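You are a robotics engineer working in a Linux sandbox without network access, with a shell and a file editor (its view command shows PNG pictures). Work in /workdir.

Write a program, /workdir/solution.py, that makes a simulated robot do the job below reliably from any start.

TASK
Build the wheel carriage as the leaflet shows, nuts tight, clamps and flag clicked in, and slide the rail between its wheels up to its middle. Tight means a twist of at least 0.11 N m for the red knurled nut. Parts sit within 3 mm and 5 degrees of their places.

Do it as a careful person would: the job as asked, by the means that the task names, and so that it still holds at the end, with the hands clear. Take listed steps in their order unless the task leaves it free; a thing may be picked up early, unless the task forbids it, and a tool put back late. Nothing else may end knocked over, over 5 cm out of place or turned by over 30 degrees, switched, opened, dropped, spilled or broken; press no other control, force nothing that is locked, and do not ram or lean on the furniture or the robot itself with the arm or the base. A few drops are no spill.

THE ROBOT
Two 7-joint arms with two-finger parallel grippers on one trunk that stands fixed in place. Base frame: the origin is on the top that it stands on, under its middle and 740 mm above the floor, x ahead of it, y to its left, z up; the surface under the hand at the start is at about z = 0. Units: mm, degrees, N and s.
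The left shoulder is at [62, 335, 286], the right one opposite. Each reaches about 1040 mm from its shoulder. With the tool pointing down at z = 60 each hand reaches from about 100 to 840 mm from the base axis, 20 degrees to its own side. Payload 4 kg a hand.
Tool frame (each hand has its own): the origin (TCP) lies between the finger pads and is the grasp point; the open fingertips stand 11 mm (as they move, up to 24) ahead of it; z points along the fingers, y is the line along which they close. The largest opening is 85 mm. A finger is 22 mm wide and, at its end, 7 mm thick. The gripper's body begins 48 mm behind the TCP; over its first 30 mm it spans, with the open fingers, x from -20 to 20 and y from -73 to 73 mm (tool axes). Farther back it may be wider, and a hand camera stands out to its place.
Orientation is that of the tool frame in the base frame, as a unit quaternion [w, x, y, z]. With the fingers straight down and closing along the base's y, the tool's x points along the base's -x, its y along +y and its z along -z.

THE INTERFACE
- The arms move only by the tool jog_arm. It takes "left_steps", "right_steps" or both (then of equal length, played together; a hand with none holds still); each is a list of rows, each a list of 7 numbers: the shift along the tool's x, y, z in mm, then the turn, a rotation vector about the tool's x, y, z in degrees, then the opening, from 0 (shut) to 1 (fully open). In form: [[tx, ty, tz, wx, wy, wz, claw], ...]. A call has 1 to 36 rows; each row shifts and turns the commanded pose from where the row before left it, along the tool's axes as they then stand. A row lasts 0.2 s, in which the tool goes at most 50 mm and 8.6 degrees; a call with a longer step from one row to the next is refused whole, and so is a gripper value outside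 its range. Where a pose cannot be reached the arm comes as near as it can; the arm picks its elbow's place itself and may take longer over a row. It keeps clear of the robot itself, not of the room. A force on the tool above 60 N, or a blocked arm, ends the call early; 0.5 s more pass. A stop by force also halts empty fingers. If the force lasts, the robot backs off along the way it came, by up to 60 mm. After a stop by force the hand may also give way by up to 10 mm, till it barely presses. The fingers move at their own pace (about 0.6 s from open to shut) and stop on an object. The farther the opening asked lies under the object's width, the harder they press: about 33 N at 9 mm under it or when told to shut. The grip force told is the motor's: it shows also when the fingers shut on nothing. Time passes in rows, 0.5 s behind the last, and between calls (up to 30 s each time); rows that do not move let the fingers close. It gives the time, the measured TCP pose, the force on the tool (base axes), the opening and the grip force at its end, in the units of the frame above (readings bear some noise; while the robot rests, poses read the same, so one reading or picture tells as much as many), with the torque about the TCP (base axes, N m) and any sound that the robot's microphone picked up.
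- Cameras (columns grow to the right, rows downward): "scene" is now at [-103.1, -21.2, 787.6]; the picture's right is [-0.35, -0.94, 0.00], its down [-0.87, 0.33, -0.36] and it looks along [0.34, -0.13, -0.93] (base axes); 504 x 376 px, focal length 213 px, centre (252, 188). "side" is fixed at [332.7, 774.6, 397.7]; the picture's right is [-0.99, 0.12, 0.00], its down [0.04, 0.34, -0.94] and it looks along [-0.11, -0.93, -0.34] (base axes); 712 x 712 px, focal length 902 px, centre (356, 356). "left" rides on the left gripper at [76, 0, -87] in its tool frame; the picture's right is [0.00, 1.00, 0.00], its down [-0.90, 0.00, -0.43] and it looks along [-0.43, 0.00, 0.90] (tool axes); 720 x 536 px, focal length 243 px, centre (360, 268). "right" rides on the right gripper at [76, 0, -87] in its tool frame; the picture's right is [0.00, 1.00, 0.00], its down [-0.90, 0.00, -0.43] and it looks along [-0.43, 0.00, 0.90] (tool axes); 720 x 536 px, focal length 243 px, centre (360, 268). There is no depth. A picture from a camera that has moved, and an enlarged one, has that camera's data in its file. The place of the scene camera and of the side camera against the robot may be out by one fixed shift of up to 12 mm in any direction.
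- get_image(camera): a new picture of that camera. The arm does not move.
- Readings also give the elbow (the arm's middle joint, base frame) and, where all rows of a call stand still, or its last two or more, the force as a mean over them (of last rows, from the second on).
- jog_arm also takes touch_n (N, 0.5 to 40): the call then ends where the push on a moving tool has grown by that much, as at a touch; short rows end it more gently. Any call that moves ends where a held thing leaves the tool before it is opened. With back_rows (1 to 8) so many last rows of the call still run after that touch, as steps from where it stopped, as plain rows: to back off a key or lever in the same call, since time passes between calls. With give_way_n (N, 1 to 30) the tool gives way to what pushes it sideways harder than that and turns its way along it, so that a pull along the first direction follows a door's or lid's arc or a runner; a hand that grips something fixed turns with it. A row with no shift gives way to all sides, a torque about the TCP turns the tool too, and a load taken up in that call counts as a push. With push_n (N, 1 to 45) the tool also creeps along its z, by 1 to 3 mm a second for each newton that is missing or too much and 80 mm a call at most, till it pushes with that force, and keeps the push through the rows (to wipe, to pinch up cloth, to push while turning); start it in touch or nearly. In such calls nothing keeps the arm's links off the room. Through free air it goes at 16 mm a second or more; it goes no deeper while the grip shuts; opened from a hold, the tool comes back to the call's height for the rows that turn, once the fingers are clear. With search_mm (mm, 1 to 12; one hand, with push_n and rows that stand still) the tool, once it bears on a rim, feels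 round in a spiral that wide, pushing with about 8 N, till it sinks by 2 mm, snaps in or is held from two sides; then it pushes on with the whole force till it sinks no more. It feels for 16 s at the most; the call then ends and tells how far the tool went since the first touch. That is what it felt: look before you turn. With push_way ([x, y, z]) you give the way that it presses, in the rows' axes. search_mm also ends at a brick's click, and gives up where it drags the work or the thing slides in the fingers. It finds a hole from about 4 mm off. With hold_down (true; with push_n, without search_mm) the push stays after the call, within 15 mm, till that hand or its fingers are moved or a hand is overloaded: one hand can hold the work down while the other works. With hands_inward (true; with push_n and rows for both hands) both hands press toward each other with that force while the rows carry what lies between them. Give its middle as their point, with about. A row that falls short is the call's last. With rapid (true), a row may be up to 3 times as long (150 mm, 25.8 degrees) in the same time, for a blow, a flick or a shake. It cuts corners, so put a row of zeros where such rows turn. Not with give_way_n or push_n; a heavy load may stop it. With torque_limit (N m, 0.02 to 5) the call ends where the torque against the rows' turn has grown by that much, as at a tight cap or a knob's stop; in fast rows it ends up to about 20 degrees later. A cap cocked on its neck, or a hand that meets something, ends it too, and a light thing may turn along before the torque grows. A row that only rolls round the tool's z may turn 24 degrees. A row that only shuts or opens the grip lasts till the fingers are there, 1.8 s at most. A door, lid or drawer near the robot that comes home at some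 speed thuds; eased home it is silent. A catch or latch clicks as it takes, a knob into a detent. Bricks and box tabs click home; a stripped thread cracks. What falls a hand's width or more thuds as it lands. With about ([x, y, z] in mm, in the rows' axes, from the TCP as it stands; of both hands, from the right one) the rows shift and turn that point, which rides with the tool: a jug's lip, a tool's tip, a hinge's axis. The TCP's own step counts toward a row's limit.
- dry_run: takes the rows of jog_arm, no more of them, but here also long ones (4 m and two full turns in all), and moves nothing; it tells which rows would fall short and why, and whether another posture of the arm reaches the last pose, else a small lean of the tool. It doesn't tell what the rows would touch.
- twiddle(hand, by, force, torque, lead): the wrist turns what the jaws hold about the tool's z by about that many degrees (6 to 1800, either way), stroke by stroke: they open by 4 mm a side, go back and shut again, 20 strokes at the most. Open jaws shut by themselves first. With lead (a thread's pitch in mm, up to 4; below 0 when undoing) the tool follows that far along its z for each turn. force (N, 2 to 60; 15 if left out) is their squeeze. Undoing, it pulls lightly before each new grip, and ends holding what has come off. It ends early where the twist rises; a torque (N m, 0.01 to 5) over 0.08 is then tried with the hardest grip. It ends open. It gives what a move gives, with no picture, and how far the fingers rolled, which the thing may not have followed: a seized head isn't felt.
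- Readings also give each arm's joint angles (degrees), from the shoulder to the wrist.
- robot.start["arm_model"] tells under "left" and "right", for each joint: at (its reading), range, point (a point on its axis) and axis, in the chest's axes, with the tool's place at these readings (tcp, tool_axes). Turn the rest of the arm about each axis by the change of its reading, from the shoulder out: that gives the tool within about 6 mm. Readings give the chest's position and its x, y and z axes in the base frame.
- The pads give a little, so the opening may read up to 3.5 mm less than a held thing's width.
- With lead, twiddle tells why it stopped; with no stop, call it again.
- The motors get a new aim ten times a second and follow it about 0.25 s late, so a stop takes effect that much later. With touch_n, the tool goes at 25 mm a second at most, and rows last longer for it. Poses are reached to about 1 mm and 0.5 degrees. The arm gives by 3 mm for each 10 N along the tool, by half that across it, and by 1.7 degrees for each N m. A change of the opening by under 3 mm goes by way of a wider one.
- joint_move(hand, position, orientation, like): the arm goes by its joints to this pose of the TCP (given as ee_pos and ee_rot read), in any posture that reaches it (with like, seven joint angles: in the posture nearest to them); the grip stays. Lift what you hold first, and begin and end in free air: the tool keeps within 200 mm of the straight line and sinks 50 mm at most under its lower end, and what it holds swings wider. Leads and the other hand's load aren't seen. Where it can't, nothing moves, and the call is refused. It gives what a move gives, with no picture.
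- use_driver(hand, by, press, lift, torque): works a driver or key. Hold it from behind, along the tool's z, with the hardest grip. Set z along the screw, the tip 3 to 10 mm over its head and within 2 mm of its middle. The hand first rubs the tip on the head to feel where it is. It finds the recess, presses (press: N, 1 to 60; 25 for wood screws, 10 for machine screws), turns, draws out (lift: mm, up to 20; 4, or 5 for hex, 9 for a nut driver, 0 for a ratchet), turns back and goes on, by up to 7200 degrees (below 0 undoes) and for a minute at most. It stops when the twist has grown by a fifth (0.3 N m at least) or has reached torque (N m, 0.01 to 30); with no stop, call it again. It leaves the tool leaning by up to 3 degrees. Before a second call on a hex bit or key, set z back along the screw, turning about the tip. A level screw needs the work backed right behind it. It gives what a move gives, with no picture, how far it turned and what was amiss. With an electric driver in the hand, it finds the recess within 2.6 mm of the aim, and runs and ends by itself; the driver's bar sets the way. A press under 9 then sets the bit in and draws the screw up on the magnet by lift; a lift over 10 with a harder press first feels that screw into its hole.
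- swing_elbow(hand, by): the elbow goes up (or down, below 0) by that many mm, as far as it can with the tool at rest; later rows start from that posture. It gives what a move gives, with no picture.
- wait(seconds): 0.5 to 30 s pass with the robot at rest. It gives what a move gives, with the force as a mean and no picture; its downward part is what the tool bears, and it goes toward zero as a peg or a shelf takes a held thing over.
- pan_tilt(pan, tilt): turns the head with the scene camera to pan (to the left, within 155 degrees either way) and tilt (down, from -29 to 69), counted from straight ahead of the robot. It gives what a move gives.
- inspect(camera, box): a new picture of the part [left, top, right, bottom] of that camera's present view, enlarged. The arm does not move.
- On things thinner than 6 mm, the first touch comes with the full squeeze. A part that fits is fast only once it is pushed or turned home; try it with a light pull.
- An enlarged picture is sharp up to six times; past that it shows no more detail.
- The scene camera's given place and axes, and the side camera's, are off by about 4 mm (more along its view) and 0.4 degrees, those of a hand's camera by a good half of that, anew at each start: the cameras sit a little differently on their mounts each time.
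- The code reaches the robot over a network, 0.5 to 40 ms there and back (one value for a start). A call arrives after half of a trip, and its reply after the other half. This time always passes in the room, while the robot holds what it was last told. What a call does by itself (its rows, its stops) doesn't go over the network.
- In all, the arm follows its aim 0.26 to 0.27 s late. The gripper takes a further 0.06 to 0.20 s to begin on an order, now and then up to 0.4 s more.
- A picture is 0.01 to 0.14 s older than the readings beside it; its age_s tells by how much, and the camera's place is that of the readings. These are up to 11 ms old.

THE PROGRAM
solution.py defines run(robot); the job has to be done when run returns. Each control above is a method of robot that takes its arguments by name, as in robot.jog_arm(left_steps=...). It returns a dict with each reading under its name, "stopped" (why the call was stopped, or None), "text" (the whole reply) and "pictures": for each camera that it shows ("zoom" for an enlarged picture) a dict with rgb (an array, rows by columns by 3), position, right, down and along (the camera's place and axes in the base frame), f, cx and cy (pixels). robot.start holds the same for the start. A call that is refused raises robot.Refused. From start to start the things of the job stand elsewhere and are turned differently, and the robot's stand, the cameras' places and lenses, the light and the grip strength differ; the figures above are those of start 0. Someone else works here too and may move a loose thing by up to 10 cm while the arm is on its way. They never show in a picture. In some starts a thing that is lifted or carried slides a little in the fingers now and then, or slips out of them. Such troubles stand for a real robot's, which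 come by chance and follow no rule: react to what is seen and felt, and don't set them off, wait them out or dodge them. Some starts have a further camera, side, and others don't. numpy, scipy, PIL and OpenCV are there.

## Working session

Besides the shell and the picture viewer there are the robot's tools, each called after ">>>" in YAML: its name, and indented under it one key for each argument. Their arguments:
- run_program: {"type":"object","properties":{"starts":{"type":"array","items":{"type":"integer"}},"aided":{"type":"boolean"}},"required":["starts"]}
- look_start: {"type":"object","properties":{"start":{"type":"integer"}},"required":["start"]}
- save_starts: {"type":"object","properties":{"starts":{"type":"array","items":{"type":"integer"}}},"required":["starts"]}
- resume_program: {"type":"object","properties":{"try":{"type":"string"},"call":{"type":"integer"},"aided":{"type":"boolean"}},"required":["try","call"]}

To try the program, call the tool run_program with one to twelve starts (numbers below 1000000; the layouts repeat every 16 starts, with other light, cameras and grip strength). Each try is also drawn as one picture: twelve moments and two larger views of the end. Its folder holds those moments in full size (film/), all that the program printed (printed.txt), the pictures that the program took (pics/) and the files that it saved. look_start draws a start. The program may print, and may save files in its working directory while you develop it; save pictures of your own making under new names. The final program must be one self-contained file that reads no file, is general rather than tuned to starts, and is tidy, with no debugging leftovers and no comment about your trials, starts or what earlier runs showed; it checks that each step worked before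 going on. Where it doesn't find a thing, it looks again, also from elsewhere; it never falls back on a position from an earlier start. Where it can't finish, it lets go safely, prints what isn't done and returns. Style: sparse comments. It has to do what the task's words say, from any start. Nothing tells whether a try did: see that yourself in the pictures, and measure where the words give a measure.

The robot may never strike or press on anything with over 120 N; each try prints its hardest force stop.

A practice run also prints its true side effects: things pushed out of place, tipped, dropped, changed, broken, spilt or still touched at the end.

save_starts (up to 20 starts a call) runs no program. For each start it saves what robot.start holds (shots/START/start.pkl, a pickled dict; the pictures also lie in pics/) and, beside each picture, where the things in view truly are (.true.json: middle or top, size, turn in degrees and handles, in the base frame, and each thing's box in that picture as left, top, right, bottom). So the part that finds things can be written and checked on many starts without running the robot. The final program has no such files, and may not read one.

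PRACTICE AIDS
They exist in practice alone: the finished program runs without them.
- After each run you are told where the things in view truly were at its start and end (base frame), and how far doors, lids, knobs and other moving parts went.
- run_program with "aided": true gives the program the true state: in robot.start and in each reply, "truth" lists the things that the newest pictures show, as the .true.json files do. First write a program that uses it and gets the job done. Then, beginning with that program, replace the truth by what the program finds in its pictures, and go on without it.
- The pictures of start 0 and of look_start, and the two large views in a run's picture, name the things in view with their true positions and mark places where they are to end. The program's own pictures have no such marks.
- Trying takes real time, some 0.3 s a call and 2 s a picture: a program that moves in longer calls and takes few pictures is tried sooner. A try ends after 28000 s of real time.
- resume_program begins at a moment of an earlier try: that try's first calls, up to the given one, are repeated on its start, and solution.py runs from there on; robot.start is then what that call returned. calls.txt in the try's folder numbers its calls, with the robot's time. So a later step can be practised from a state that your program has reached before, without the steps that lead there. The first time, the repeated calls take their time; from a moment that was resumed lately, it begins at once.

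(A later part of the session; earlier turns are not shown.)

```bash
cd /workdir && cat dev/p1* dev/p2*
```

```text
"""Builds the wheel carriage shown on the leaflet and slides the rail in.

Poses are 4x4 matrices in the base frame. Lengths are in mm, angles in degrees.
"""
import collections
import contextlib
import functools
import itertools

import cv2
import numpy as np
from scipy.ndimage import gaussian_filter1d, map_coordinates
from scipy.optimize import least_squares
from scipy.spatial.transform import Rotation


class Trouble(Exception):
    """A step went wrong; it may be tried again."""


# ---------------------------------------------------------------- geometry

UP = np.array([0.0, 0.0, 1.0])
inv = np.linalg.inv
norm = np.linalg.norm


def unit(v):
    return np.asarray(v, float) / max(norm(v), 1e-9)


def wrap(angle, period=360.0):
    return (angle + period / 2) % period - period / 2


def bearing(v):
    return np.degrees(np.arctan2(v[1], v[0]))


def heading(angle):
    return np.array([np.cos(np.radians(angle)), np.sin(np.radians(angle)), 0.0])


def angle_between(a, b):
    return np.degrees(np.arccos(np.clip(unit(a) @ unit(b), -1, 1)))


def shift(x=0.0, y=0.0, z=0.0):
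    T = np.eye(4)
    T[:3, 3] = x, y, z
    return T


def turn(x=0.0, y=0.0, z=0.0):
    T = np.eye(4)
    T[:3, :3] = cv2.Rodrigues(np.radians(np.array([x, y, z], float)))[0]
    return T


def rotvec(T):
    return np.degrees(Rotation.from_matrix(T[:3, :3]).as_rotvec())


def level(x, y, z, yaw):
    return shift(x, y, z) @ turn(z=yaw)


def moved(T, points):
    return np.asarray(points, float) @ T[:3, :3].T + T[:3, 3]


def at(T, position):
    T = T.copy()
    T[:3, 3] = position
    return T


def raised(T, by):
    return shift(z=by) @ T


def swing_to(a, b):
    """The least turn that takes direction a to direction b."""
    axis = np.cross(a, b)
    if norm(axis) < 1e-6:
        axis = np.cross(a, [0.6, 0.8, 0.0])
    return turn(*unit(axis) * angle_between(a, b))


def downward(position, yaw, lean=0.0):
    """Tool pointing down, its camera towards yaw; a lean above 0 tips the wrist to the camera's side."""
    return level(*position, yaw) @ turn(y=lean) @ turn(x=180)


def disc(radius, z, corners=32, centre=(0, 0), phase=0.0):
    a = np.radians(phase) + np.arange(corners) * 2 * np.pi / corners
    return np.stack([centre[0] + radius * np.cos(a), centre[1] + radius * np.sin(a), np.full(corners, float(z))], 1)


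def oblong(length, width, z, radius=0.0, centre=(0, 0)):
    points = []
    for k, (sx, sy) in enumerate([(1, 1), (-1, 1), (-1, -1), (1, -1)]):
        middle = np.array([centre[0] + sx * (length / 2 - radius), centre[1] + sy * (width / 2 - radius), z])
        points += [middle + radius * heading(90 * k + a) for a in np.linspace(0, 90, 4 if radius else 1)]
    return np.array(points)


def block(length, width, low, high, radius=0.0, centre=(0, 0)):
    return np.vstack([oblong(length, width, z, radius, centre) for z in (low, high)])


def brick(length, width, low, high, chamfer):
    return np.vstack([block(length, width, low + chamfer, high - chamfer, chamfer), block(length - 2 * chamfer, width - 2 * chamfer, low, high)])


def lathe(*profile, **options):
    return np.vstack([disc(radius, z, **options) for radius, z in profile])


# ---------------------------------------------------------------- pictures

MOUNT = shift(75.7, 0, -87.2) @ turn(y=-25.5) @ turn(z=90)
HAND_PICTURE, HAND_FOCUS = np.array([720, 536]), 243.4


class View:
    """A picture and its camera; error is how the camera really sits on its mount."""

    def __init__(self, picture, error=None):
        self.rgb, self.f = picture["rgb"], picture["f"]
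        self.centre = np.array([picture["cx"], picture["cy"]], float)
        u, _, vt = np.linalg.svd(np.stack([picture[k] for k in ("right", "down", "along")], 1))
        self.told = shift(*picture["position"])
        self.told[:3, :3] = u @ vt
        self.tool = self.told @ inv(MOUNT)
        self.covers, self.maps, self.bench, self.erased = [], {}, None, False
        self.correct(np.zeros(6) if error is None else error)

    def correct(self, error):
        self.camera = self.told @ shift(*error[:3]) @ turn(*error[3:])
        self.eye = self.camera[:3, 3]

    def project(self, points):
        p = (np.asarray(points, float) - self.eye) @ self.camera[:3, :3]
        return self.centre + self.f * p[..., :2] / np.maximum(p[..., 2:], 1.0)

    def onto(self, pixels, z):
        """Where the rays through these pixels meet the level z."""
        xy = (np.asarray(pixels, float) - self.centre) / self.f
        ray = np.concatenate([xy, np.ones_like(xy[..., :1])], -1) @ self.camera[:3, :3].T
        return self.eye + ray * (z - self.eye[2]) / np.minimum(ray[..., 2:], -1e-3)

    def pixels_per_mm(self, point):
        return self.f / max((point - self.eye) @ self.camera[:3, 2], 1.0)

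    def inside(self, pixels, margin=0):
        size = np.array(self.rgb.shape[1::-1])
        return np.all((pixels > margin) & (pixels < size - margin), -1)

    def cue(self, name):
        """A map that is high on things of the named look."""
        if name not in self.maps:
            r, g, b = np.moveaxis(self.rgb.astype(np.float32) + 6, 2, 0)
            total = r + g + b
            self.maps[name] = {
                "grey": lambda: np.log(b / r),
                "light": lambda: np.log(total),
                "dark": lambda: -np.log(total),
                "blue": lambda: 2 * (b - r) / total,
                "red": lambda: 2 * (r - g) / total,
                "brass": lambda: np.log(g / b),
            }[name]()
        return self.maps[name]

    def hidden(self, covers=()):
        """The pixels that the fingers or these bodies take up."""
        image = np.zeros(self.rgb.shape[:2], np.uint8)
        for cover in [*self.covers, *covers]:
            if ((cover - self.eye) @ self.camera[:3, 2]).max() > 0:
                paint(image, self.project(cover))
        return cv2.dilate(image, np.ones((5, 5))) > 0

    def likeness(self, kind):
        """From 0 to 1, how much each pixel looks like a kind of part."""
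        if "tint" not in self.maps:
            self.maps["tint"] = np.moveaxis(tints(cv2.GaussianBlur(self.rgb, (0, 0), 0.9)) - self.bench, 2, 0)
        if kind not in self.maps:
            self.maps[kind] = np.float32(kind.looks(*self.maps["tint"]) * ~self.hidden())
        return self.maps[kind]

    def erase(self, layers, dark):
        """Lets known bodies pass for bare bench. Layers go from the bottom up, as (body, whether it is plain).

        What stands out from a plain body stays. A dark part does so only by its light middle, round which some more is kept.
        """
        tint, shown = tints(cv2.GaussianBlur(self.rgb, (0, 0), 0.9)), ~self.hidden()
        owner, keep = np.full(shown.shape, -1), np.zeros(shown.shape, np.uint8)
        scale, light = self.pixels_per_mm(layers[0][0].mean(0)), tint[..., 2]
        for k, (body, _) in enumerate(layers):
            owner[cv2.dilate(paint(np.zeros_like(keep), self.project(body)), blob(scale)) > 0] = k
        for k, (_, plain) in enumerate(layers):
            if plain and (own := shown & (owner == k)).any():
                usual, high = np.percentile(tint[own], [50, 80], axis=0)
                keep[own] = ((light > high[2] + 0.22) | (norm((tint - usual)[..., :2], axis=-1) > 0.25))[own]
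        keep = cv2.morphologyEx(cv2.morphologyEx(keep, cv2.MORPH_CLOSE, blob(3.5 * scale)), cv2.MORPH_OPEN, blob(1.5 * scale))
        if dark and (owner == 0).any():
            usual = np.median(light[owner == 0])
            keep |= (cv2.dilate(keep, blob(4 * scale)) | (owner == 0)) & (light < usual - 0.35)
        self.maps["tint"] = np.moveaxis(tint - self.bench, 2, 0) * ((keep > 0) | (owner < 0))
        self.erased = True

    def flat(self, frame, half, step):
        """Redness, yellowness and lightness on a grid in a frame's level, and where the picture shows it."""
        u, v = np.meshgrid(*(np.arange(-round(h / step), round(h / step) + 1) * step for h in half))
        pixels = self.project(moved(frame, np.stack([u, v, 0 * u], -1))).astype(np.float32) - 0.5
        rgb = cv2.GaussianBlur(self.rgb, (0, 0), max(0.4 * step * self.pixels_per_mm(frame[:3, 3]), 0.5))
        shown = cv2.remap(np.uint8(~self.hidden()), pixels, None, cv2.INTER_NEAREST) > 0
        return tints(cv2.remap(rgb, pixels, None, cv2.INTER_LINEAR)), shown


def paint(image, pixels):
    """Fills the convex hull of the pixels with ones."""
    return cv2.fillConvexPoly(image, np.int32(16 * np.clip(pixels[hull(pixels)] - 0.5, -2e4, 2e4)), 1, shift=4)


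def blob(radius):
    return cv2.getStructuringElement(cv2.MORPH_ELLIPSE, (2 * int(radius + 0.5) + 1,) * 2)


def tints(rgb):
    r, g, b = np.moveaxis(np.log(rgb.astype(np.float32) + 6), -1, 0)
    return np.stack([r - g, g - b, (r + g + b) / 3], -1)


def bench_tint(tint):
    """The tint of the bare bench among these."""
    tint = tint.reshape(-1, 3)
    wood = (abs(tint[:, 0] - 0.25) < 0.25) & (abs(tint[:, 1] - 0.62) < 0.3) & (tint[:, 2] > 3.8)
    return np.median(tint[wood] if wood.any() else tint, 0)


def sample(image, pixels):
    return map_coordinates(image, [pixels[..., 1] - 0.5, pixels[..., 0] - 0.5], order=1, mode="nearest")


def hull(pixels):
    return cv2.convexHull(pixels.astype(np.float32), returnPoints=False).ravel()


def depth_inside(polygon, pixels):
    """How far pixels lie inside a convex polygon."""
    edge = np.roll(polygon, -1, 0) - polygon
    inward = np.stack([-edge[:, 1], edge[:, 0]], 1) / np.maximum(norm(edge, axis=1), 1e-9)[:, None]
    return np.min(pixels @ inward.T - np.sum(polygon * inward, 1), -1)


def outline(view, T, solids, covers=(), spacing=4.0):
    """Points (in the thing's frame) and picture normals along the visible outline of convex solids."""
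    seen = [view.project(moved(T, s)) for s in solids]
    corners = [hull(p) for p in seen]
    polygons = [p[c] for p, c in zip(seen, corners)]
    fronts = [p[hull(p)] for p in (view.project(c) for c in [*covers, *view.covers])]
    points, normals = [], []
    for k, (solid, a) in enumerate(zip(solids, corners)):
        b = np.roll(a, -1)
        edge = seen[k][b] - seen[k][a]
        length = np.maximum(norm(edge, axis=1), 1e-9)
        along = np.r_[0, np.cumsum(length)]
        s = np.arange(spacing / 2, along[-1], max(spacing, along[-1] / 400))
        i = np.searchsorted(along, s) - 1
        t = ((s - along[i]) / length[i])[:, None]
        pixels = seen[k][a[i]] + t * edge[i]
        keep = view.inside(pixels, 3)
        for polygon in polygons[:k] + polygons[k + 1:]:
            keep &= depth_inside(polygon, pixels) < -0.5
        for polygon in fronts:
            keep &= depth_inside(polygon, pixels) < -4
        depth = np.maximum((moved(T, solid) - view.eye) @ view.camera[:3, 2:3], 1.0)
        t = t * depth[a[i]] / (t * depth[a[i]] + (1 - t) * depth[b[i]])
        points.append((solid[a[i]] * (1 - t) + solid[b[i]] * t)[keep])
        normals.append((edge[i, ::-1] * [1, -1] / length[i, None])[keep])
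    return np.vstack(points), np.vstack(normals)


def find_edges(view, cue, pixels, normals, reach):
    """The strongest fall of the cue near each pixel, along its normal. Without a cue any change counts."""
    s = np.arange(-reach - 2, reach + 2.01, 0.5)
    across = normals[:, ::-1] * [1, -1]
    where = pixels[:, None, None] + s[:, None, None] * normals[:, None, None] + np.arange(-2, 3)[:, None] * across[:, None, None]

    def fall(name):
        return -2 * gaussian_filter1d(sample(view.cue(name), where).mean(2), 1.8, axis=1, order=1)

    slope = fall(cue) if cue else np.hypot(fall("light"), fall("grey"))
    k = np.argmax((slope * np.exp(-0.5 * (s / reach) ** 2))[:, 4:-4], 1) + 4
    before, peak, after = (slope[np.arange(len(k)), k + d] for d in (-1, 0, 1))
    offset = np.clip(0.5 * (before - after) / np.minimum(before - 2 * peak + after, -1e-9), -1, 1)
    return pixels + normals * (s[k] + offset / 2)[:, None], peak


def fit_edges(views, shape, pose_of, x, reaches, prior=None, covers=(), adjust=None):
    """Refines x so that the shape, a list of (solids, cue) at pose_of(x), lies on the pictures' edges.

    Gives x and the share of the outline that lies on an edge. Reaches are in mm.
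    """
    x = np.array(x, float)
    share = 0.0
    for reach in reaches:
        if adjust:
            adjust(x)
        T, matches, total = pose_of(x), [], 0
        for view in views:
            scale = view.pixels_per_mm(T[:3, 3])
            for solids, cue in shape:
                points, normals = outline(view, T, solids, covers)
                total += len(points)
                if len(points):
                    found, strength = find_edges(view, cue, view.project(moved(T, points)), normals, max(reach * scale, 2.0))
                    keep = strength > 0.012
                    matches.append((view, points[keep], normals[keep], found[keep], scale))
        if sum(len(m[1]) for m in matches) < 12:
            return x, 0.0

        def misses(v):
            if adjust:
                adjust(v)
            pose = pose_of(v)
            return np.concatenate([np.sum((view.project(moved(pose, p)) - found) * n, 1) / scale
                                   for view, p, n, found, scale in matches])

        for _ in range(3):
            weight = 1 / np.sqrt(1 + (misses(x) / max(0.1, reach / 4)) ** 2)
            x = least_squares(lambda v: np.r_[misses(v) * weight, prior(v) if prior else []], x, max_nfev=4).x
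        share = np.sum(abs(misses(x)) < 0.3) / total
    return x, share


# ---------------------------------------------------------------- arms

UPPER_ARM, FOREARM, WRIST = 420.8, 314.4, 309.5
FULL_OPENING = 85.0


def tip_length(opening):
    """How far the fingertips stand ahead of the TCP."""
    return np.interp(opening, [0, 18, 24, 40, 58, 68, 85], [24.3, 24.3, 23.9, 22.6, 19.5, 17.1, 11.0])


def hand_boxes(opening):
    """One half of the hand: x, y and z ranges in the tool frame, and the berth that each box is given."""
    w, t = opening / 2, tip_length(opening)
    return [((-11, 11), (w, w + 7), (t - 38, t), 0),
            ((-8, 8), (w + 7, w + 13), (t - 38, t - 6), 0),
            ((-14, 14), (w, w + 24), (t - 49, t - 38), 2),
            ((-19, 19), (max(w - 10, 0), min(w + 36, 70)), (-48, t - 49), 2),
            ((-20, 20), (0, min(w + 46, 72)), (-90, -48), 3),
            ((-36, 36), (0, 36), (-140, -90), 4),
            ((-53, -28), (0, 18), (-120, -80), 4),
            ((38, 102), (0, 16), (-125, -83), 4),
            ((0, 92), (0, 42), (-205, -155), 6),
            ((-40, 40), (0, 40), (-350, -140), 10)]


@functools.lru_cache(None)
def hand_shape(opening):
    """Points on the hand's surface in the tool frame, with their berths as a fourth column."""
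    points = []
    for *ranges, berth in hand_boxes(opening):
        grid = np.array(list(itertools.product(*(np.linspace(a, b, int((b - a) / (5 + 4 * berth)) + 2) for a, b in ranges))))
        outer = np.isclose(grid[:, :, None], ranges).any((1, 2)) & (grid[:, 1] > 0)
        points.append(np.c_[grid[outer], np.full(outer.sum(), berth)])
    half = np.vstack(points)
    return np.vstack([half, half * [1, -1, 1, 1]])


def swing_and_yaw(T):
    swing = swing_to(-UP, T[:3, 2])
    return rotvec(swing), bearing(swing[:3, :3].T @ T[:3, 0])


class Arm:
    def __init__(self, robot, side):
        self.robot, self.side = robot, side
        self.sign = 1 if side == "left" else -1
        self.model = {key: np.array(value) for key, value in robot.start["arm_model"][side].items()}
        self.chest = shift(*robot.start["chest position"])
        self.shoulder = moved(self.chest, [*self.model["point"][0, :2], self.model["point"][1, 2]])
        self.camera_error, self.bias, self.pictures = np.zeros(6), np.zeros(3), 0
        self.bench = self.carriage = None
        self.parked = self.snapped = False
        self.opening = FULL_OPENING
        self.note(robot.start)
        self.lose_aim()

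    def note(self, reply):
        self.reply = reply
        self.snapped |= "snap" in reply["text"]
        w, x, y, z = reply[self.side + "_ee_rot"]
        self.pose = shift(*reply[self.side + "_ee_pos"] + self.bias) @ turn(*np.degrees(Rotation.from_quat([x, y, z, w]).as_rotvec()))
        self.width = reply[self.side + "_grip_width"]
        self.joints = np.array(reply[self.side + "_joint angles"])
        return reply

    def lose_aim(self):
        """The commanded pose is known only from the readings; doubt is its variance in x, y, z and turn."""
        self.aim, self.doubt = self.pose, np.full(4, 4.0)

    def reach(self, T):
        return T[:3, 3] - WRIST * T[:3, 2] - self.shoulder

    def posture(self, T):
        """Joint angles with the elbow up, and how far (mm or degrees) they keep from their limits."""
        reach = self.reach(T)
        distance, azimuth = norm(reach), bearing(reach)
        elbow = np.arccos(np.clip((distance ** 2 - UPPER_ARM ** 2 - FOREARM ** 2) / (2 * UPPER_ARM * FOREARM), -1, 1))
        lift = np.degrees(np.arctan2(norm(reach[:2]), reach[2]) - np.arctan2(FOREARM * np.sin(elbow), UPPER_ARM + FOREARM * np.cos(elbow)))
        W = (turn(z=azimuth) @ turn(y=lift + np.degrees(elbow))).T @ T @ turn(z=180)
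        j5, j6, j7 = bearing(W[:2, 2]), angle_between(W[:3, 2], UP), bearing([-W[2, 0], W[2, 1]])
        if abs(j5) > 120:
            j5, j6, j7 = wrap(j5 + 180), -j6, wrap(j7 + 180)
        joints = np.array([-self.sign * azimuth, lift, 0.0, np.degrees(elbow), self.sign * j5, j6, self.sign * j7])
        return joints, min(distance - 246, 725 - distance, norm(reach[:2]) - 125, 135 - abs(azimuth), 113 - abs(j6), 165 - abs(j7))

    def chain(self, joints):
        """A point on each joint's axis, the axes, and the tool's pose."""
        T, points, axes = self.chest, [], []
        for point, axis, angle in zip(self.model["point"], self.model["axis"], joints - self.model["at"]):
            points.append(moved(T, point))
            axes.append(T[:3, :3] @ axis)
            step = turn(*axis * angle)
            T = T @ at(step, point - step[:3, :3] @ point)
        tool = shift(*self.model["tcp"])
        tool[:3, :3] = self.model["tool_axes"].T
        return np.array(points), np.array(axes), T @ tool

    def track(self, joints, goal):
        """The joint angles after a row to goal; the arm gets there with the least motion of its joints."""
        for _ in range(2):
            points, axes, T = self.chain(joints)
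            jacobian = np.vstack([np.cross(axes, T[:3, 3] - points).T / 1000, axes.T])
            miss = np.r_[np.degrees(goal[:3, 3] - T[:3, 3]) / 1000, rotvec(goal @ inv(T))]
            joints = joints + jacobian.T @ np.linalg.solve(jacobian @ jacobian.T + 1e-5 * np.eye(6), miss)
        return joints

    def leeway(self, joints):
        low, high = self.model["range"].T
        return np.minimum(joints - low, high - joints).min()

    def links(self, joints):
        """The upper arm and the forearm as points with berths."""
        points = self.chain(joints)[0]
        line = np.vstack([np.linspace(points[1], points[3], 5)[1:], np.linspace(points[3], points[5], 4)[1:]])
        return np.c_[line, np.full(len(line), 55)]

    def swing_elbow(self):
        self.note(self.robot.swing_elbow(hand=self.side, by=200))

    def within_reach(self, T):
        """The pose, shifted on its level till the wrist is neither too near the shoulder nor too far."""
        reach = self.reach(T)
        near, far = (np.sqrt(max(d ** 2 - reach[2] ** 2, 0)) for d in (250, 722))
        radius = norm(reach[:2])
        return shift(*heading(bearing(reach)) * (np.clip(radius, max(near, 150), max(far, 150)) - radius)) @ T

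    def rows(self, poses):
        rows, last = [], self.aim
        for T in poses:
            step = inv(last) @ T
            rows.append([float(v) for v in (*step[:3, 3], *rotvec(step), np.clip(self.opening / FULL_OPENING, 0, 1))])
            last = T
        return {self.side + "_steps": rows}

    def can_follow(self, poses):
        some = poses[::-(len(poses) // 36 + 1)][::-1]
        return "would fall short" not in self.robot.dry_run(**self.rows(some))["text"]

    def follow(self, poses, still=0, **options):
        """Plays one row a pose, then some still rows. Gives the reason of a stop, or None."""
        poses = list(poses) or [self.aim]
        poses += [poses[-1]] * still
        for k in range(0, len(poses), 36):
            part, start = poses[k:k + 36], self.aim
            self.note(self.robot.jog_arm(**self.rows(part), **options))
            stopped = self.reply["stopped"] or ("out of reach" if "out of reach" in self.reply["text"] else None)
            self.aim = part[-1]
            if stopped and "row's line" in stopped:
                way = unit(part[-1][:3, 3] - start[:3, 3])
                self.aim = at(self.aim, start[:3, 3] + way * (way @ (self.pose[:3, 3] - start[:3, 3])))
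                self.doubt[:3] += way ** 2
            elif stopped or set(options) - {"touch_n"}:
                self.lose_aim()
            if stopped:
                return stopped
        return None

    def steps(self, start, goal, pace=40.0, turning=7.5):
        rotation = rotvec(inv(start) @ goal)
        way = goal[:3, 3] - start[:3, 3]
        n = int(np.ceil(max(norm(way) / pace, norm(rotation) / turning, 1)))
        return [at(start @ turn(*rotation * k / n), start[:3, 3] + way * k / n) for k in range(1, n + 1)]

    def line(self, goal, pace=30.0, still=0, **options):
        return self.follow(self.steps(self.aim, goal, pace), still, **options)

    def settle(self, noise=0.3):
        """In free air: lets the reading, which has this variance, correct what is believed of the commanded pose."""
        off = np.r_[self.pose[:3, 3] - self.aim[:3, 3], 0]
        twist = rotvec(inv(self.aim) @ self.pose)
        off[3] = 2 * norm(twist)
        self.doubt += 0.03 + 0.5 * (off ** 2 > 12 * noise)
        gain = self.doubt / (self.doubt + noise)
        self.doubt *= 1 - gain
        self.aim = at(self.aim @ turn(*twist * gain[3]), self.aim[:3, 3] + (off * gain)[:3])

    def grip(self, opening, still=1):
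        self.opening = opening
        self.follow([self.aim], still)
        return self.width

    def unwind(self):
        """Rolls the hand back from near the end of its last joint."""
        _, axes, T = self.chain(self.joints)
        roll = (np.clip(self.joints[6], -120, 120) - self.joints[6]) * np.sign(axes[6] @ T[:3, 2])
        self.line(self.aim @ turn(z=roll), still=2)
        self.settle()

    def jump(self, T):
        """Goes by the joints to a pose, with the elbow up."""
        x, y, z, w = Rotation.from_matrix(T[:3, :3]).as_quat()
        try:
            self.note(self.robot.joint_move(hand=self.side, position=(T[:3, 3] - self.bias).tolist(),
                                            orientation=[w, x, y, z], like=self.posture(T)[0].tolist()))
        except self.robot.Refused:
            return False
        self.lose_aim()
        if not self.reply["stopped"]:
            self.aim, self.doubt = T, np.full(4, 0.2)
        return not self.reply["stopped"]

    def sweep(self, start, goal, pace=36.0):
        """Poses from start to goal that keep the wrist within reach and the last joint off its stop."""
        (swing_a, yaw_a), (swing_b, yaw_b) = swing_and_yaw(start), swing_and_yaw(goal)
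        azimuth_a, azimuth_b = bearing(self.reach(start)), bearing(self.reach(goal))
        turning = wrap(yaw_b - azimuth_b) - wrap(yaw_a - azimuth_a) + wrap(azimuth_b - azimuth_a)
        way = goal[:3, 3] - start[:3, 3]
        n = int(np.ceil(max(norm(way) / pace, (abs(turning) + norm(swing_b - swing_a)) / 7.5, 1)))
        poses = [start]
        for t in np.arange(1, n + 1) / n:
            T = turn(*(swing_a + (swing_b - swing_a) * t)) @ downward([0, 0, 0], yaw_a + turning * t)
            T = at(T, start[:3, 3] + way * t)
            poses += self.steps(poses[-1], self.within_reach(T) if t < 1 else T, 48, 8.4)
        return poses[1:]

    def picture(self, box=None):
        if box is None:
            view = View(self.robot.get_image(camera=self.side)["pictures"][self.side], self.camera_error)
        else:
            view = View(self.robot.inspect(camera=self.side, box=[int(v) for v in box])["pictures"]["zoom"], self.camera_error)
        for *ranges, _ in hand_boxes(max(self.width, 0))[:5]:
            view.covers += [moved(view.tool, np.array(list(itertools.product(*ranges))) * [1, s, 1]) for s in (1, -1)]
        view.bench = self.bench
        self.agree_with(view)
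        return view

    def agree_with(self, view):
        """The readings are off from the camera's place by a small fixed shift, which is averaged out of them."""
        self.pictures += 1
        step = np.clip(view.tool[:3, 3] - self.pose[:3, 3], -1.5, 1.5) / min(self.pictures, 8)
        self.bias, self.pose, self.aim = self.bias + step, shift(*step) @ self.pose, shift(*step) @ self.aim

    def look(self, point, span):
        """A picture that is enlarged round a point till it is about span mm high."""
        p = moved(inv(self.pose @ MOUNT @ shift(*self.camera_error[:3])), point)
        scale = HAND_FOCUS / p[2]
        size = HAND_PICTURE / np.clip(HAND_PICTURE[1] / (span * scale), 1.2, 6)
        corner = np.clip(HAND_PICTURE / 2 + p[:2] * scale - size / 2, 0, HAND_PICTURE - size)
        return self.picture([*corner, *(corner + size)])
```

```bash
cd /workdir && cat dev/p3* dev/p4*
```

```text
# ---------------------------------------------------------------- the room

BOLTS = np.array([[0, -20.9], [22, 20.9], [-22, 20.9]])
BOLT_TIP = 64.0
JIG_BASE = block(123.4, 99.3, 1.8, 5.2, 4)
JIG_SCREWS = [lathe((3.3, 5), (2.5, 7), centre=(u, v)) for u in (55.5, -55.5) for v in (43.3, -43.3)]
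FAR = 40.0


class Solid:
    """A prism with round corners; its pose is that of the middle of its foot."""

    def __init__(self, pose, length, width, height, radius=0.0, berth=0.0):
        self.inverse, self.height, self.radius, self.berth = inv(pose), height, radius, berth
        self.core = np.array([length, width]) / 2 - radius
        self.corners = moved(pose, block(length, width, 0, height, radius))
        self.low, self.high = self.corners.min(0) - FAR - berth, self.corners.max(0) + FAR + berth

    def gap(self, points, steep=1.0):
        p = moved(self.inverse, points)
        q = abs(p[..., :2]) - self.core
        side = norm(np.maximum(q, 0), axis=-1) + np.minimum(q.max(-1), 0) - self.radius
        return np.maximum(side, steep * (abs(p[..., 2] - self.height / 2) - self.height / 2)) - self.berth


def post(pose, radius, height, berth=0.0):
    return Solid(pose, 2 * radius, 2 * radius, height, radius, berth)


def gaps(solids, poses, shape, steep=1.0):
    """How far a shape stays from the solids and the bench at each pose. Gaps in height count steep times."""
    poses = np.array(poses)
    points = shape[:, :3] @ poses[:, :3, :3].transpose(0, 2, 1) + poses[:, None, :3, 3]
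    gap = points[..., 2] * steep
    low, high = (points - shape[:, 3:]).min(1), (points + shape[:, 3:]).max(1)
    for solid in solids:
        near = np.all((high > solid.low) & (low < solid.high), 1)
        if near.any():
            gap[near] = np.minimum(gap[near], solid.gap(points[near], steep))
    return np.minimum((gap - shape[:, 3]).min(1), FAR)


def trunk(arms):
    """The robot's mast and the columns of its arms."""
    return [post(shift(), 52, 42, 3), post(shift(), 42, 87, 4), Solid(shift(-25, 0, 86), 192, 52, 22, 0, 5),
            post(shift(-10, 0, 106) @ turn(y=-14.7), 18, 330, 15), post(shift(-100, 0, 400), 40, 450, 15),
            *(post(shift(*arm.shoulder[:2]), 52, 350, 12) for arm in arms)]


def stencil(length, width, yaw, step, size):
    return paint(np.zeros((size, size), np.float32), moved(turn(z=yaw), oblong(length, width, 0))[:, :2] / step + size / 2)


def find_jig(view, around, half, step):
    """The jig is a grey oblong with bare bench round it. Its y axis points away from the robot."""
    tint, shown = view.flat(shift(*around, 5), half, step)
    bench = bench_tint(tint[shown])
    grey = np.float32(shown & (tint[..., 1] < 0.5 * bench[1]) & (tint[..., 0] < bench[0]) & (tint[..., 2] < bench[2] - 0.1))
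    wood = np.float32(~shown | (tint[..., 1] > 0.65 * bench[1]) & (tint[..., 2] > bench[2] - 0.7))
    size, best = int(120 / step) * 2 + 1, (0.0, None)
    for yaw in np.arange(-180, 0, step):
        inner = stencil(120, 96, yaw, step, size)
        ring = stencil(160, 136, yaw, step, size) - stencil(126, 102, yaw, step, size)
        score = cv2.filter2D(grey, -1, inner / inner.sum()) * cv2.filter2D(wood, -1, ring / ring.sum())
        _, top, _, cell = cv2.minMaxLoc(score)
        if top > best[0]:
            best = top, level(*(around + (np.array(cell) - np.array(score.shape[::-1]) // 2) * step), 0, yaw)
    return best[1] if best[0] > 0.7 else None


def bench_edge(view, jig, distance, half, length):
    """The middle of a straight edge beyond the jig where the bench gives way to something pale."""
    step, best = 2.0, (0.0, None)
    for yaw in np.arange(-12, 12.1, 0.75):
        frame = jig @ level(0, distance, 0, yaw)
        tint, shown = view.flat(frame, half, step)
        limit = 0.65 * bench_tint(tint[shown])[1]
        pale, wood = np.float32(shown & (tint[..., 1] < limit) & (tint[..., 0] > -0.05)), np.float32(tint[..., 1] >= limit)
        edge = (np.roll(pale, -1, 0) + np.roll(pale, -5, 0)) * (np.roll(wood, 1, 0) + np.roll(wood, 4, 0)) / 4
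        edge[:6] = edge[-6:] = 0
        _, top, _, cell = cv2.minMaxLoc(cv2.blur(edge, (int(length / step), 1), borderType=cv2.BORDER_CONSTANT))
        if top > best[0]:
            best = top, frame @ shift(*(np.array(cell) - np.array(edge.shape[::-1]) // 2) * step)
    return best[1] if best[0] * length > 150 else None


def find_furniture(view, jig):
    """The leaflet on its stand and the wall behind it."""
    foot, wall = bench_edge(view, jig, 230, (440, 90), 420), bench_edge(view, jig, 430, (800, 100), 1600)
    if foot is None or wall is None:
        return None
    return [Solid(foot @ turn(x=-31) @ shift(y=100), 440, 200, 325, 0, 4), Solid(wall @ shift(y=100), 4000, 200, 1500, 0, 10)]

# ---------------------------------------------------------------- the parts

Grip = collections.namedtuple("Grip", "direction width length low high lowest price along", defaults=[0.0, 0.0])


def ramp(x, low, high):
    return np.clip((x - low) / (high - low), 0, 1)


class Kind:
    """A kind of part, in a frame at the middle of its underside.

    solids: convex bodies; cue: what shows their outline; marks: outlines on its faces, as (normal, outlines, cue).
    looks: from a pixel's tint against the bench's to its likeness. period: after what turn it is the same; 0 if round.
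    grips: pairs of faces that the pads may take, with the lowest place of the fingertips.
    tumbles: the other ways in which it can lie.
    """

    def __init__(self, name, count, solids, cue, looks, period, grips, marks=(), tumbles=()):
        self.name, self.count, self.solids, self.cue, self.looks, self.period = name, count, solids, cue, looks, period
        self.grips, self.marks = grips, list(marks)
        corners = np.vstack(solids)
        self.size = np.ptp(corners, axis=0)
        self.middle = self.size[2] / 2 * UP
        self.radius = norm(corners[:, :2], axis=1).max()
        self.ring, self.large, self.grey = period <= 60, self.radius > 30, cue in (None, "grey", "dark")
        self.skin = np.unique(np.round(np.vstack([corners * [t, 1, 1] for t in (1, 0.7, 0.35, 0)]) / 2), axis=0) * 2
        self.rests = [(self.resting(shift()), period)] + [(self.resting(T), 360) for T in tumbles]

    def bottom(self, pose):
        return moved(pose, np.vstack(self.solids))[:, 2].min()

    def resting(self, T):
        T = T @ shift(*-self.middle)
        return raised(T, -self.bottom(T))

    def copies(self, pose):
        """The poses that look the same."""
        return [pose @ turn(z=angle) for angle in range(0, 360, self.period or 15)]


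def pale(r, y, light):
    return ramp(-y, 0.08, 0.2) * (abs(r) < 0.35)


def ivory(r, y, light):
    """Lighter or warmer than the grey tray."""
    return ramp(y + 0.25 * np.maximum(light + 0.15, 0), -0.35, -0.3) * ramp(-y, 0.09, 0.15) * ramp(light, -0.9, -0.5) * (abs(r) < 0.3)


def blue(r, y, light):
    return ramp(-r, 0.3, 0.45) * ramp(-y, 0.5, 0.6)


def on_both_ends(radius, height, cue):
    return [(UP, [disc(radius, height)], cue), (-UP, [disc(radius, 0)], cue)]


SIDE, END, HEAD = turn(y=90), turn(x=90), turn(x=180)
FLAG_SLOT, CLAMP_SLOTS = (0, 18.56), [(29, -14), (-29, -14)]
SLOTS = [oblong(7.9, 4.2, 6, centre=FLAG_SLOT), *(oblong(5.1, 11.1, 6, centre=c) for c in CLAMP_SLOTS)]
GROOVE = np.array([[-1.6, 10, 11], [1.6, 10, 11], [1.6, 10, 19], [-1.6, 10, 19]])

SPACER = Kind("round spacer", 5, [lathe((5.5, 0), (5.8, 0.3), (5.8, 9.7), (5.5, 10))], "grey", pale, 0,
              [Grip(0, 11.7, 4, 0, 10, 1.2)], on_both_ends(3.2, 10, "dark"), [SIDE])
HEX = Kind("hex spacer", 1, [lathe((6.9, 0), (6.9, 9.7), (6.5, 10), corners=6, phase=30)], "brass",
           lambda r, y, light: ramp(y - r, 0.1, 0.2) * (r < 0.3), 60,
           [Grip(90, 12, 7, 0, 10, 1.2), Grip(0, 13.6, 3, 0, 10, 1.2, 8)], on_both_ends(3.2, 10, "dark"), [SIDE])
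WHEEL = Kind("guide wheel", 3, [lathe((9.7, 0), (12, 2.3), (12, 7.7), (9.7, 10))], "dark",
             lambda r, y, light: np.maximum(ramp(-light, 0.5, 0.8) * (abs(r) < 0.35), pale(r, y, light)), 0,
             [Grip(0, 24, 4, 2, 8, 1.2)], on_both_ends(8, 10, "light"), [SIDE])
NUT = Kind("red knurled nut", 3, [lathe((8.65, 4.5), (8.65, 12)), lathe((5, 0), (5, 4.5))], "red",
           lambda r, y, light: ramp(r, 0.3, 0.5) * (y < -0.1), 0,
           [Grip(0, 18, 4, 4, 12, 2.5)], on_both_ends(3.1, 12, "dark"), [SIDE, HEAD])
CLAMP = Kind("belt clamp", 2, [brick(13, 20, 6, 19.8, 0.6), brick(4.2, 10, 0, 7, 0.4)], "red",
             lambda r, y, light: ramp(r, 0.25, 0.4) * (y > -0.05), 180,
             [Grip(a, width, length, 6, 20, lowest) for a, width, length in ((0, 20, 13), (90, 13, 20)) for lowest in (9, 13.5)],
             [(UP, [oblong(3.6, 18, 20)], "dark"), *((heading(a), [moved(turn(z=a - 90), GROOVE)], "dark") for a in (90, -90))],
             [SIDE, END, HEAD])
FLAG = Kind("sensor flag", 1, [brick(14, 12, 6, 16.8, 0.7), brick(11.9, 2, 16, 29.8, 0.5), brick(6.7, 3.5, 0, 7, 0.4)], None, ivory, 180,
            [Grip(0, 12, 14, 6, 17, 8.5), Grip(90, 14, 12, 6, 17, 8.5)], tumbles=[SIDE, END])
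PLATE = Kind("top plate", 1, [block(80, 58, 0, 6, 1)], "blue", blue, 360, [Grip(a, 58, 18, 0, 6, -5) for a in (0, 180)],
             [(UP, [*(disc(3.14, 6, centre=b) for b in BOLTS), *SLOTS], "dark")])
RAIL = Kind("slotted rail", 1, [np.vstack([block(200, 18, 0, 20), block(200, 19.6, 1, 19)])], "blue", blue, 180, [Grip(0, 20, 18, 0, 20, 2, along=-62)])
KINDS = [RAIL, PLATE, WHEEL, NUT, CLAMP, HEX, SPACER, FLAG]
SURE = 1.25


class Thing:
    """A loose part. While it is held, hold is the tool's pose in its frame."""

    def __init__(self, kind, pose, score=0.0):
        self.kind, self.pose, self.score, self.hold, self.examined = kind, pose, score, None, False

    @property
    def middle(self):
        return moved(self.pose, self.kind.middle)

    @property
    def tilt(self):
        return angle_between(self.pose[:3, 2], UP)

    def meets(self, other):
        return norm((self.middle - other.middle)[:2]) < (40 if self.kind is other.kind and self.kind.large else 11)

    @property
    def bodies(self):
        return [moved(self.pose, solid) for solid in self.kind.solids]

    @property
    def solid(self):
        size = self.kind.size
        return Solid(self.pose, *size, radius=min(size[:2]) / 2 * self.kind.ring, berth=0.5)


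def match(view, kind, near, floors, reach):
    """Scores the ways in which a part could rest within reach of a point. Gives unlike (score, pose), the best first."""
    extent = norm(kind.size)
    per_mm = min(45 / extent + 0.5, view.pixels_per_mm(near))
    shrink = per_mm / view.pixels_per_mm(near)
    half, slack, rim = int(0.8 * extent * per_mm) + 6, int(reach * per_mm) + 1, 2 * int(1.5 * per_mm + 0.5) + 1
    corner = view.project(near) * shrink - half - slack
    window = cv2.warpAffine(cv2.GaussianBlur(view.likeness(kind), (0, 0), 0.4 / shrink),
                            np.c_[shrink * np.eye(2), (shrink - 1) / 2 - corner], (2 * (half + slack),) * 2)
    if kind.ring:
        window = cv2.morphologyEx(window, cv2.MORPH_CLOSE, blob(4 * per_mm - 0.5))
    found = []
    for floor, (number, (rest, period)) in itertools.product(floors, enumerate(kind.rests)):
        height = floor + moved(rest, kind.middle)[2]
        start = view.onto(view.project(near), height)
        for yaw in np.arange(0, period or 1, min(12, 400 / extent)):
            T = level(*start[:2], floor, yaw) @ rest
            inner = np.zeros((2 * half,) * 2, np.float32)
            for solid in kind.solids:
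                paint(inner, view.project(moved(T, solid)) * shrink - corner - slack)
            ring = cv2.dilate(inner, np.ones((rim, rim))) - inner
            _, score, _, cell = cv2.minMaxLoc(cv2.matchTemplate(window, inner / inner.sum() - 0.7 * ring / ring.sum(), cv2.TM_CCORR))
            there = view.onto(view.project(start) + (np.array(cell) - slack) / shrink, height)
            found.append((score + 0.08 * (number == 0), shift(*there - start) @ T, (number, floor), yaw, period or 1))
    best = []
    for one in sorted(found, key=lambda one: -one[0]):
        alike = [other for other in best if other[2] == one[2]]
        if len(alike) < 2 and all(abs(wrap(one[3] - other[3], one[4])) > 40 for other in alike):
            best.append(one)
    return [one[:2] for one in best if one[0] > best[0][0] - 0.2]


def spot(view, kinds, covers, floors, least=0.55):
    """The parts that a picture shows whole. floors(kind, point) gives the levels on which one may rest."""
    hidden, found = view.hidden(covers), []
    hidden[[0, -1]] = hidden[:, [0, -1]] = True
    for kind in kinds:
        mask = np.uint8(view.likeness(kind) > 0.5)
        mask = cv2.morphologyEx(mask, cv2.MORPH_OPEN, np.ones((3, 3) if kind is not FLAG else (5, 5)))
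        mask = cv2.morphologyEx(mask, cv2.MORPH_CLOSE, np.ones((7, 7)))
        for contour in cv2.findContours(mask, cv2.RETR_EXTERNAL, cv2.CHAIN_APPROX_NONE)[0]:
            rim = contour[:, 0]
            near = np.r_[cv2.minAreaRect(np.float32(view.onto(rim + 0.5, kind.middle[2])[:, :2]))[0], kind.middle[2]]
            area = cv2.contourArea(contour) / view.pixels_per_mm(near) ** 2 / np.prod(np.sort(kind.size)[1:])
            if 0.2 < area < 3 and hidden[rim[:, 1], rim[:, 0]].mean() < 0.03 and norm(near - view.eye) < 600:
                ways = match(view, kind, near, floors(kind, near), 6)
                score, pose = max(ways, key=lambda way: way[0] + 0.2 * (kind.ring and way[1][2, 2] > 0.9))
                if score > least + 0.15 * kind.large:
                    found.append(Thing(kind, pose, score))
    return found


def refine(views, kind, pose, doubt, axes=None, reaches=(2.5, 1.2, 0.5), covers=()):
    """Fits a part's pose to the pictures. doubt: how far it may be out along and about the given axes."""
    frame = at(shift() if axes is None else axes, moved(pose, kind.middle))
    free, rest = np.flatnonzero(doubt), inv(frame) @ pose

    def pose_of(x):
        step = np.zeros(6)
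        step[free] = x
        return frame @ shift(*step[:3]) @ turn(*step[3:]) @ rest

    shape = [(kind.solids, None if kind.grey and views[0].erased else kind.cue)] + facing(views, kind, pose)
    x, share = fit_edges(views, shape, pose_of, np.zeros(len(free)), reaches, lambda x: 0.4 * x / np.array(doubt)[free], covers)
    return share, pose_of(x)


def refit(view, kind, pose, offsets, doubt, axes):
    """The best of the fits that begin at these offsets along the given axes."""
    fits = [refine([view], kind, shift(*axes[:3, :3] @ offset) @ pose, doubt, axes) for offset in offsets]
    return max(fits, key=lambda fit: fit[0] - 0.01 * norm(fit[1][:3, 3] - pose[:3, 3]))


def facing(views, kind, pose):
    """The marks that all the cameras see."""
    return [(outlines, cue) for normal, outlines, cue in kind.marks
            if all(angle_between(view.eye - pose[:3, 3], pose[:3, :3] @ normal) < 55 for view in views)]


def in_and_round(view, image, pose, solids):
    """The means of a map of the picture inside some bodies and just outside them."""
    inner, shown = np.zeros(image.shape, np.uint8), ~view.hidden()
    for solid in solids:
        paint(inner, view.project(moved(pose, solid)))
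    rim = 2 * int(1.5 * view.pixels_per_mm(pose[:3, 3]) + 0.5) + 1
    outer = cv2.dilate(inner, np.ones((rim, rim))) > inner
    return [image[part & shown].sum() / max((part & shown).sum(), 30) for part in (inner > 0, outer)]


def presence(view, kind, pose):
    """From 0 to 1, how well the picture shows the part at this pose."""
    inside, outside = in_and_round(view, view.likeness(kind), pose, kind.solids)
    return inside - 0.7 * outside


def marked(view, kind, pose):
    """How clearly the part's marks stand out."""
    return max((np.clip(np.subtract(*in_and_round(view, view.cue(cue), pose, outlines)), 0, 0.3)
                for outlines, cue in facing([view], kind, pose)), default=0.0)


def locate(views, kind, near, floors):
    """A part near a point, or None. With several views it may lie askew and at any height.

    A grey part on the jig is dim to see; it is fitted from more starts and should rest where it is borne.
    """
    def fit(start, lifting, tilting):
        spins = kind.period or abs(start[2, 2]) < 0.5
        doubt = [3, 3, 4 * lifting, 3 * tilting, 3 * tilting, 10 * bool(spins)]
        share, pose = refine(views, kind, start, doubt, reaches=(3 + kind.radius / 30, 2, 1, 0.5))
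        score = np.mean([presence(view, kind, pose) + marked(view, kind, pose) for view in views])
        score += 0.05 * pose[2, 2] - 0.05 * np.clip(min(levels) - 1.5 - kind.bottom(pose), 0, 3)
        if dim:
            off = min(abs(kind.bottom(pose) - z) for z in floors(kind, moved(pose, kind.middle), 1.5))
            score += 0.3 * share - 0.15 * lifting - 0.08 * min(off, 4)
        return Thing(kind, pose, score + 0.5 * share)

    several, dim, levels = len(views) > 1, kind.grey and views[0].erased, floors(kind, near)
    starts = [start for view in views for score, start in match(view, kind, near, levels, 12) if score > 0.4 - 0.1 * dim]
    fits = [(fit(start, several, several), start) for start in starts]
    if dim and several:
        fits += [(fit(shift(*aside) @ start, False, False), start) for start in starts for aside in (np.zeros(3), *disc(3, 0, 4))]
    thing, start = max(fits, key=lambda one: one[0].score, default=(None, None))
    if thing is None or thing.score < (0.95 if kind.ring and not dim else 0.7):
        return None
    if several and not dim and angle_between(thing.pose[2, :3], start[2, :3]) < 5:
        return fit(shift(*thing.middle) @ swing_to(thing.pose[:3, :3] @ start[2, :3], UP) @ shift(*-thing.middle) @ thing.pose, True, False)
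    return thing
```

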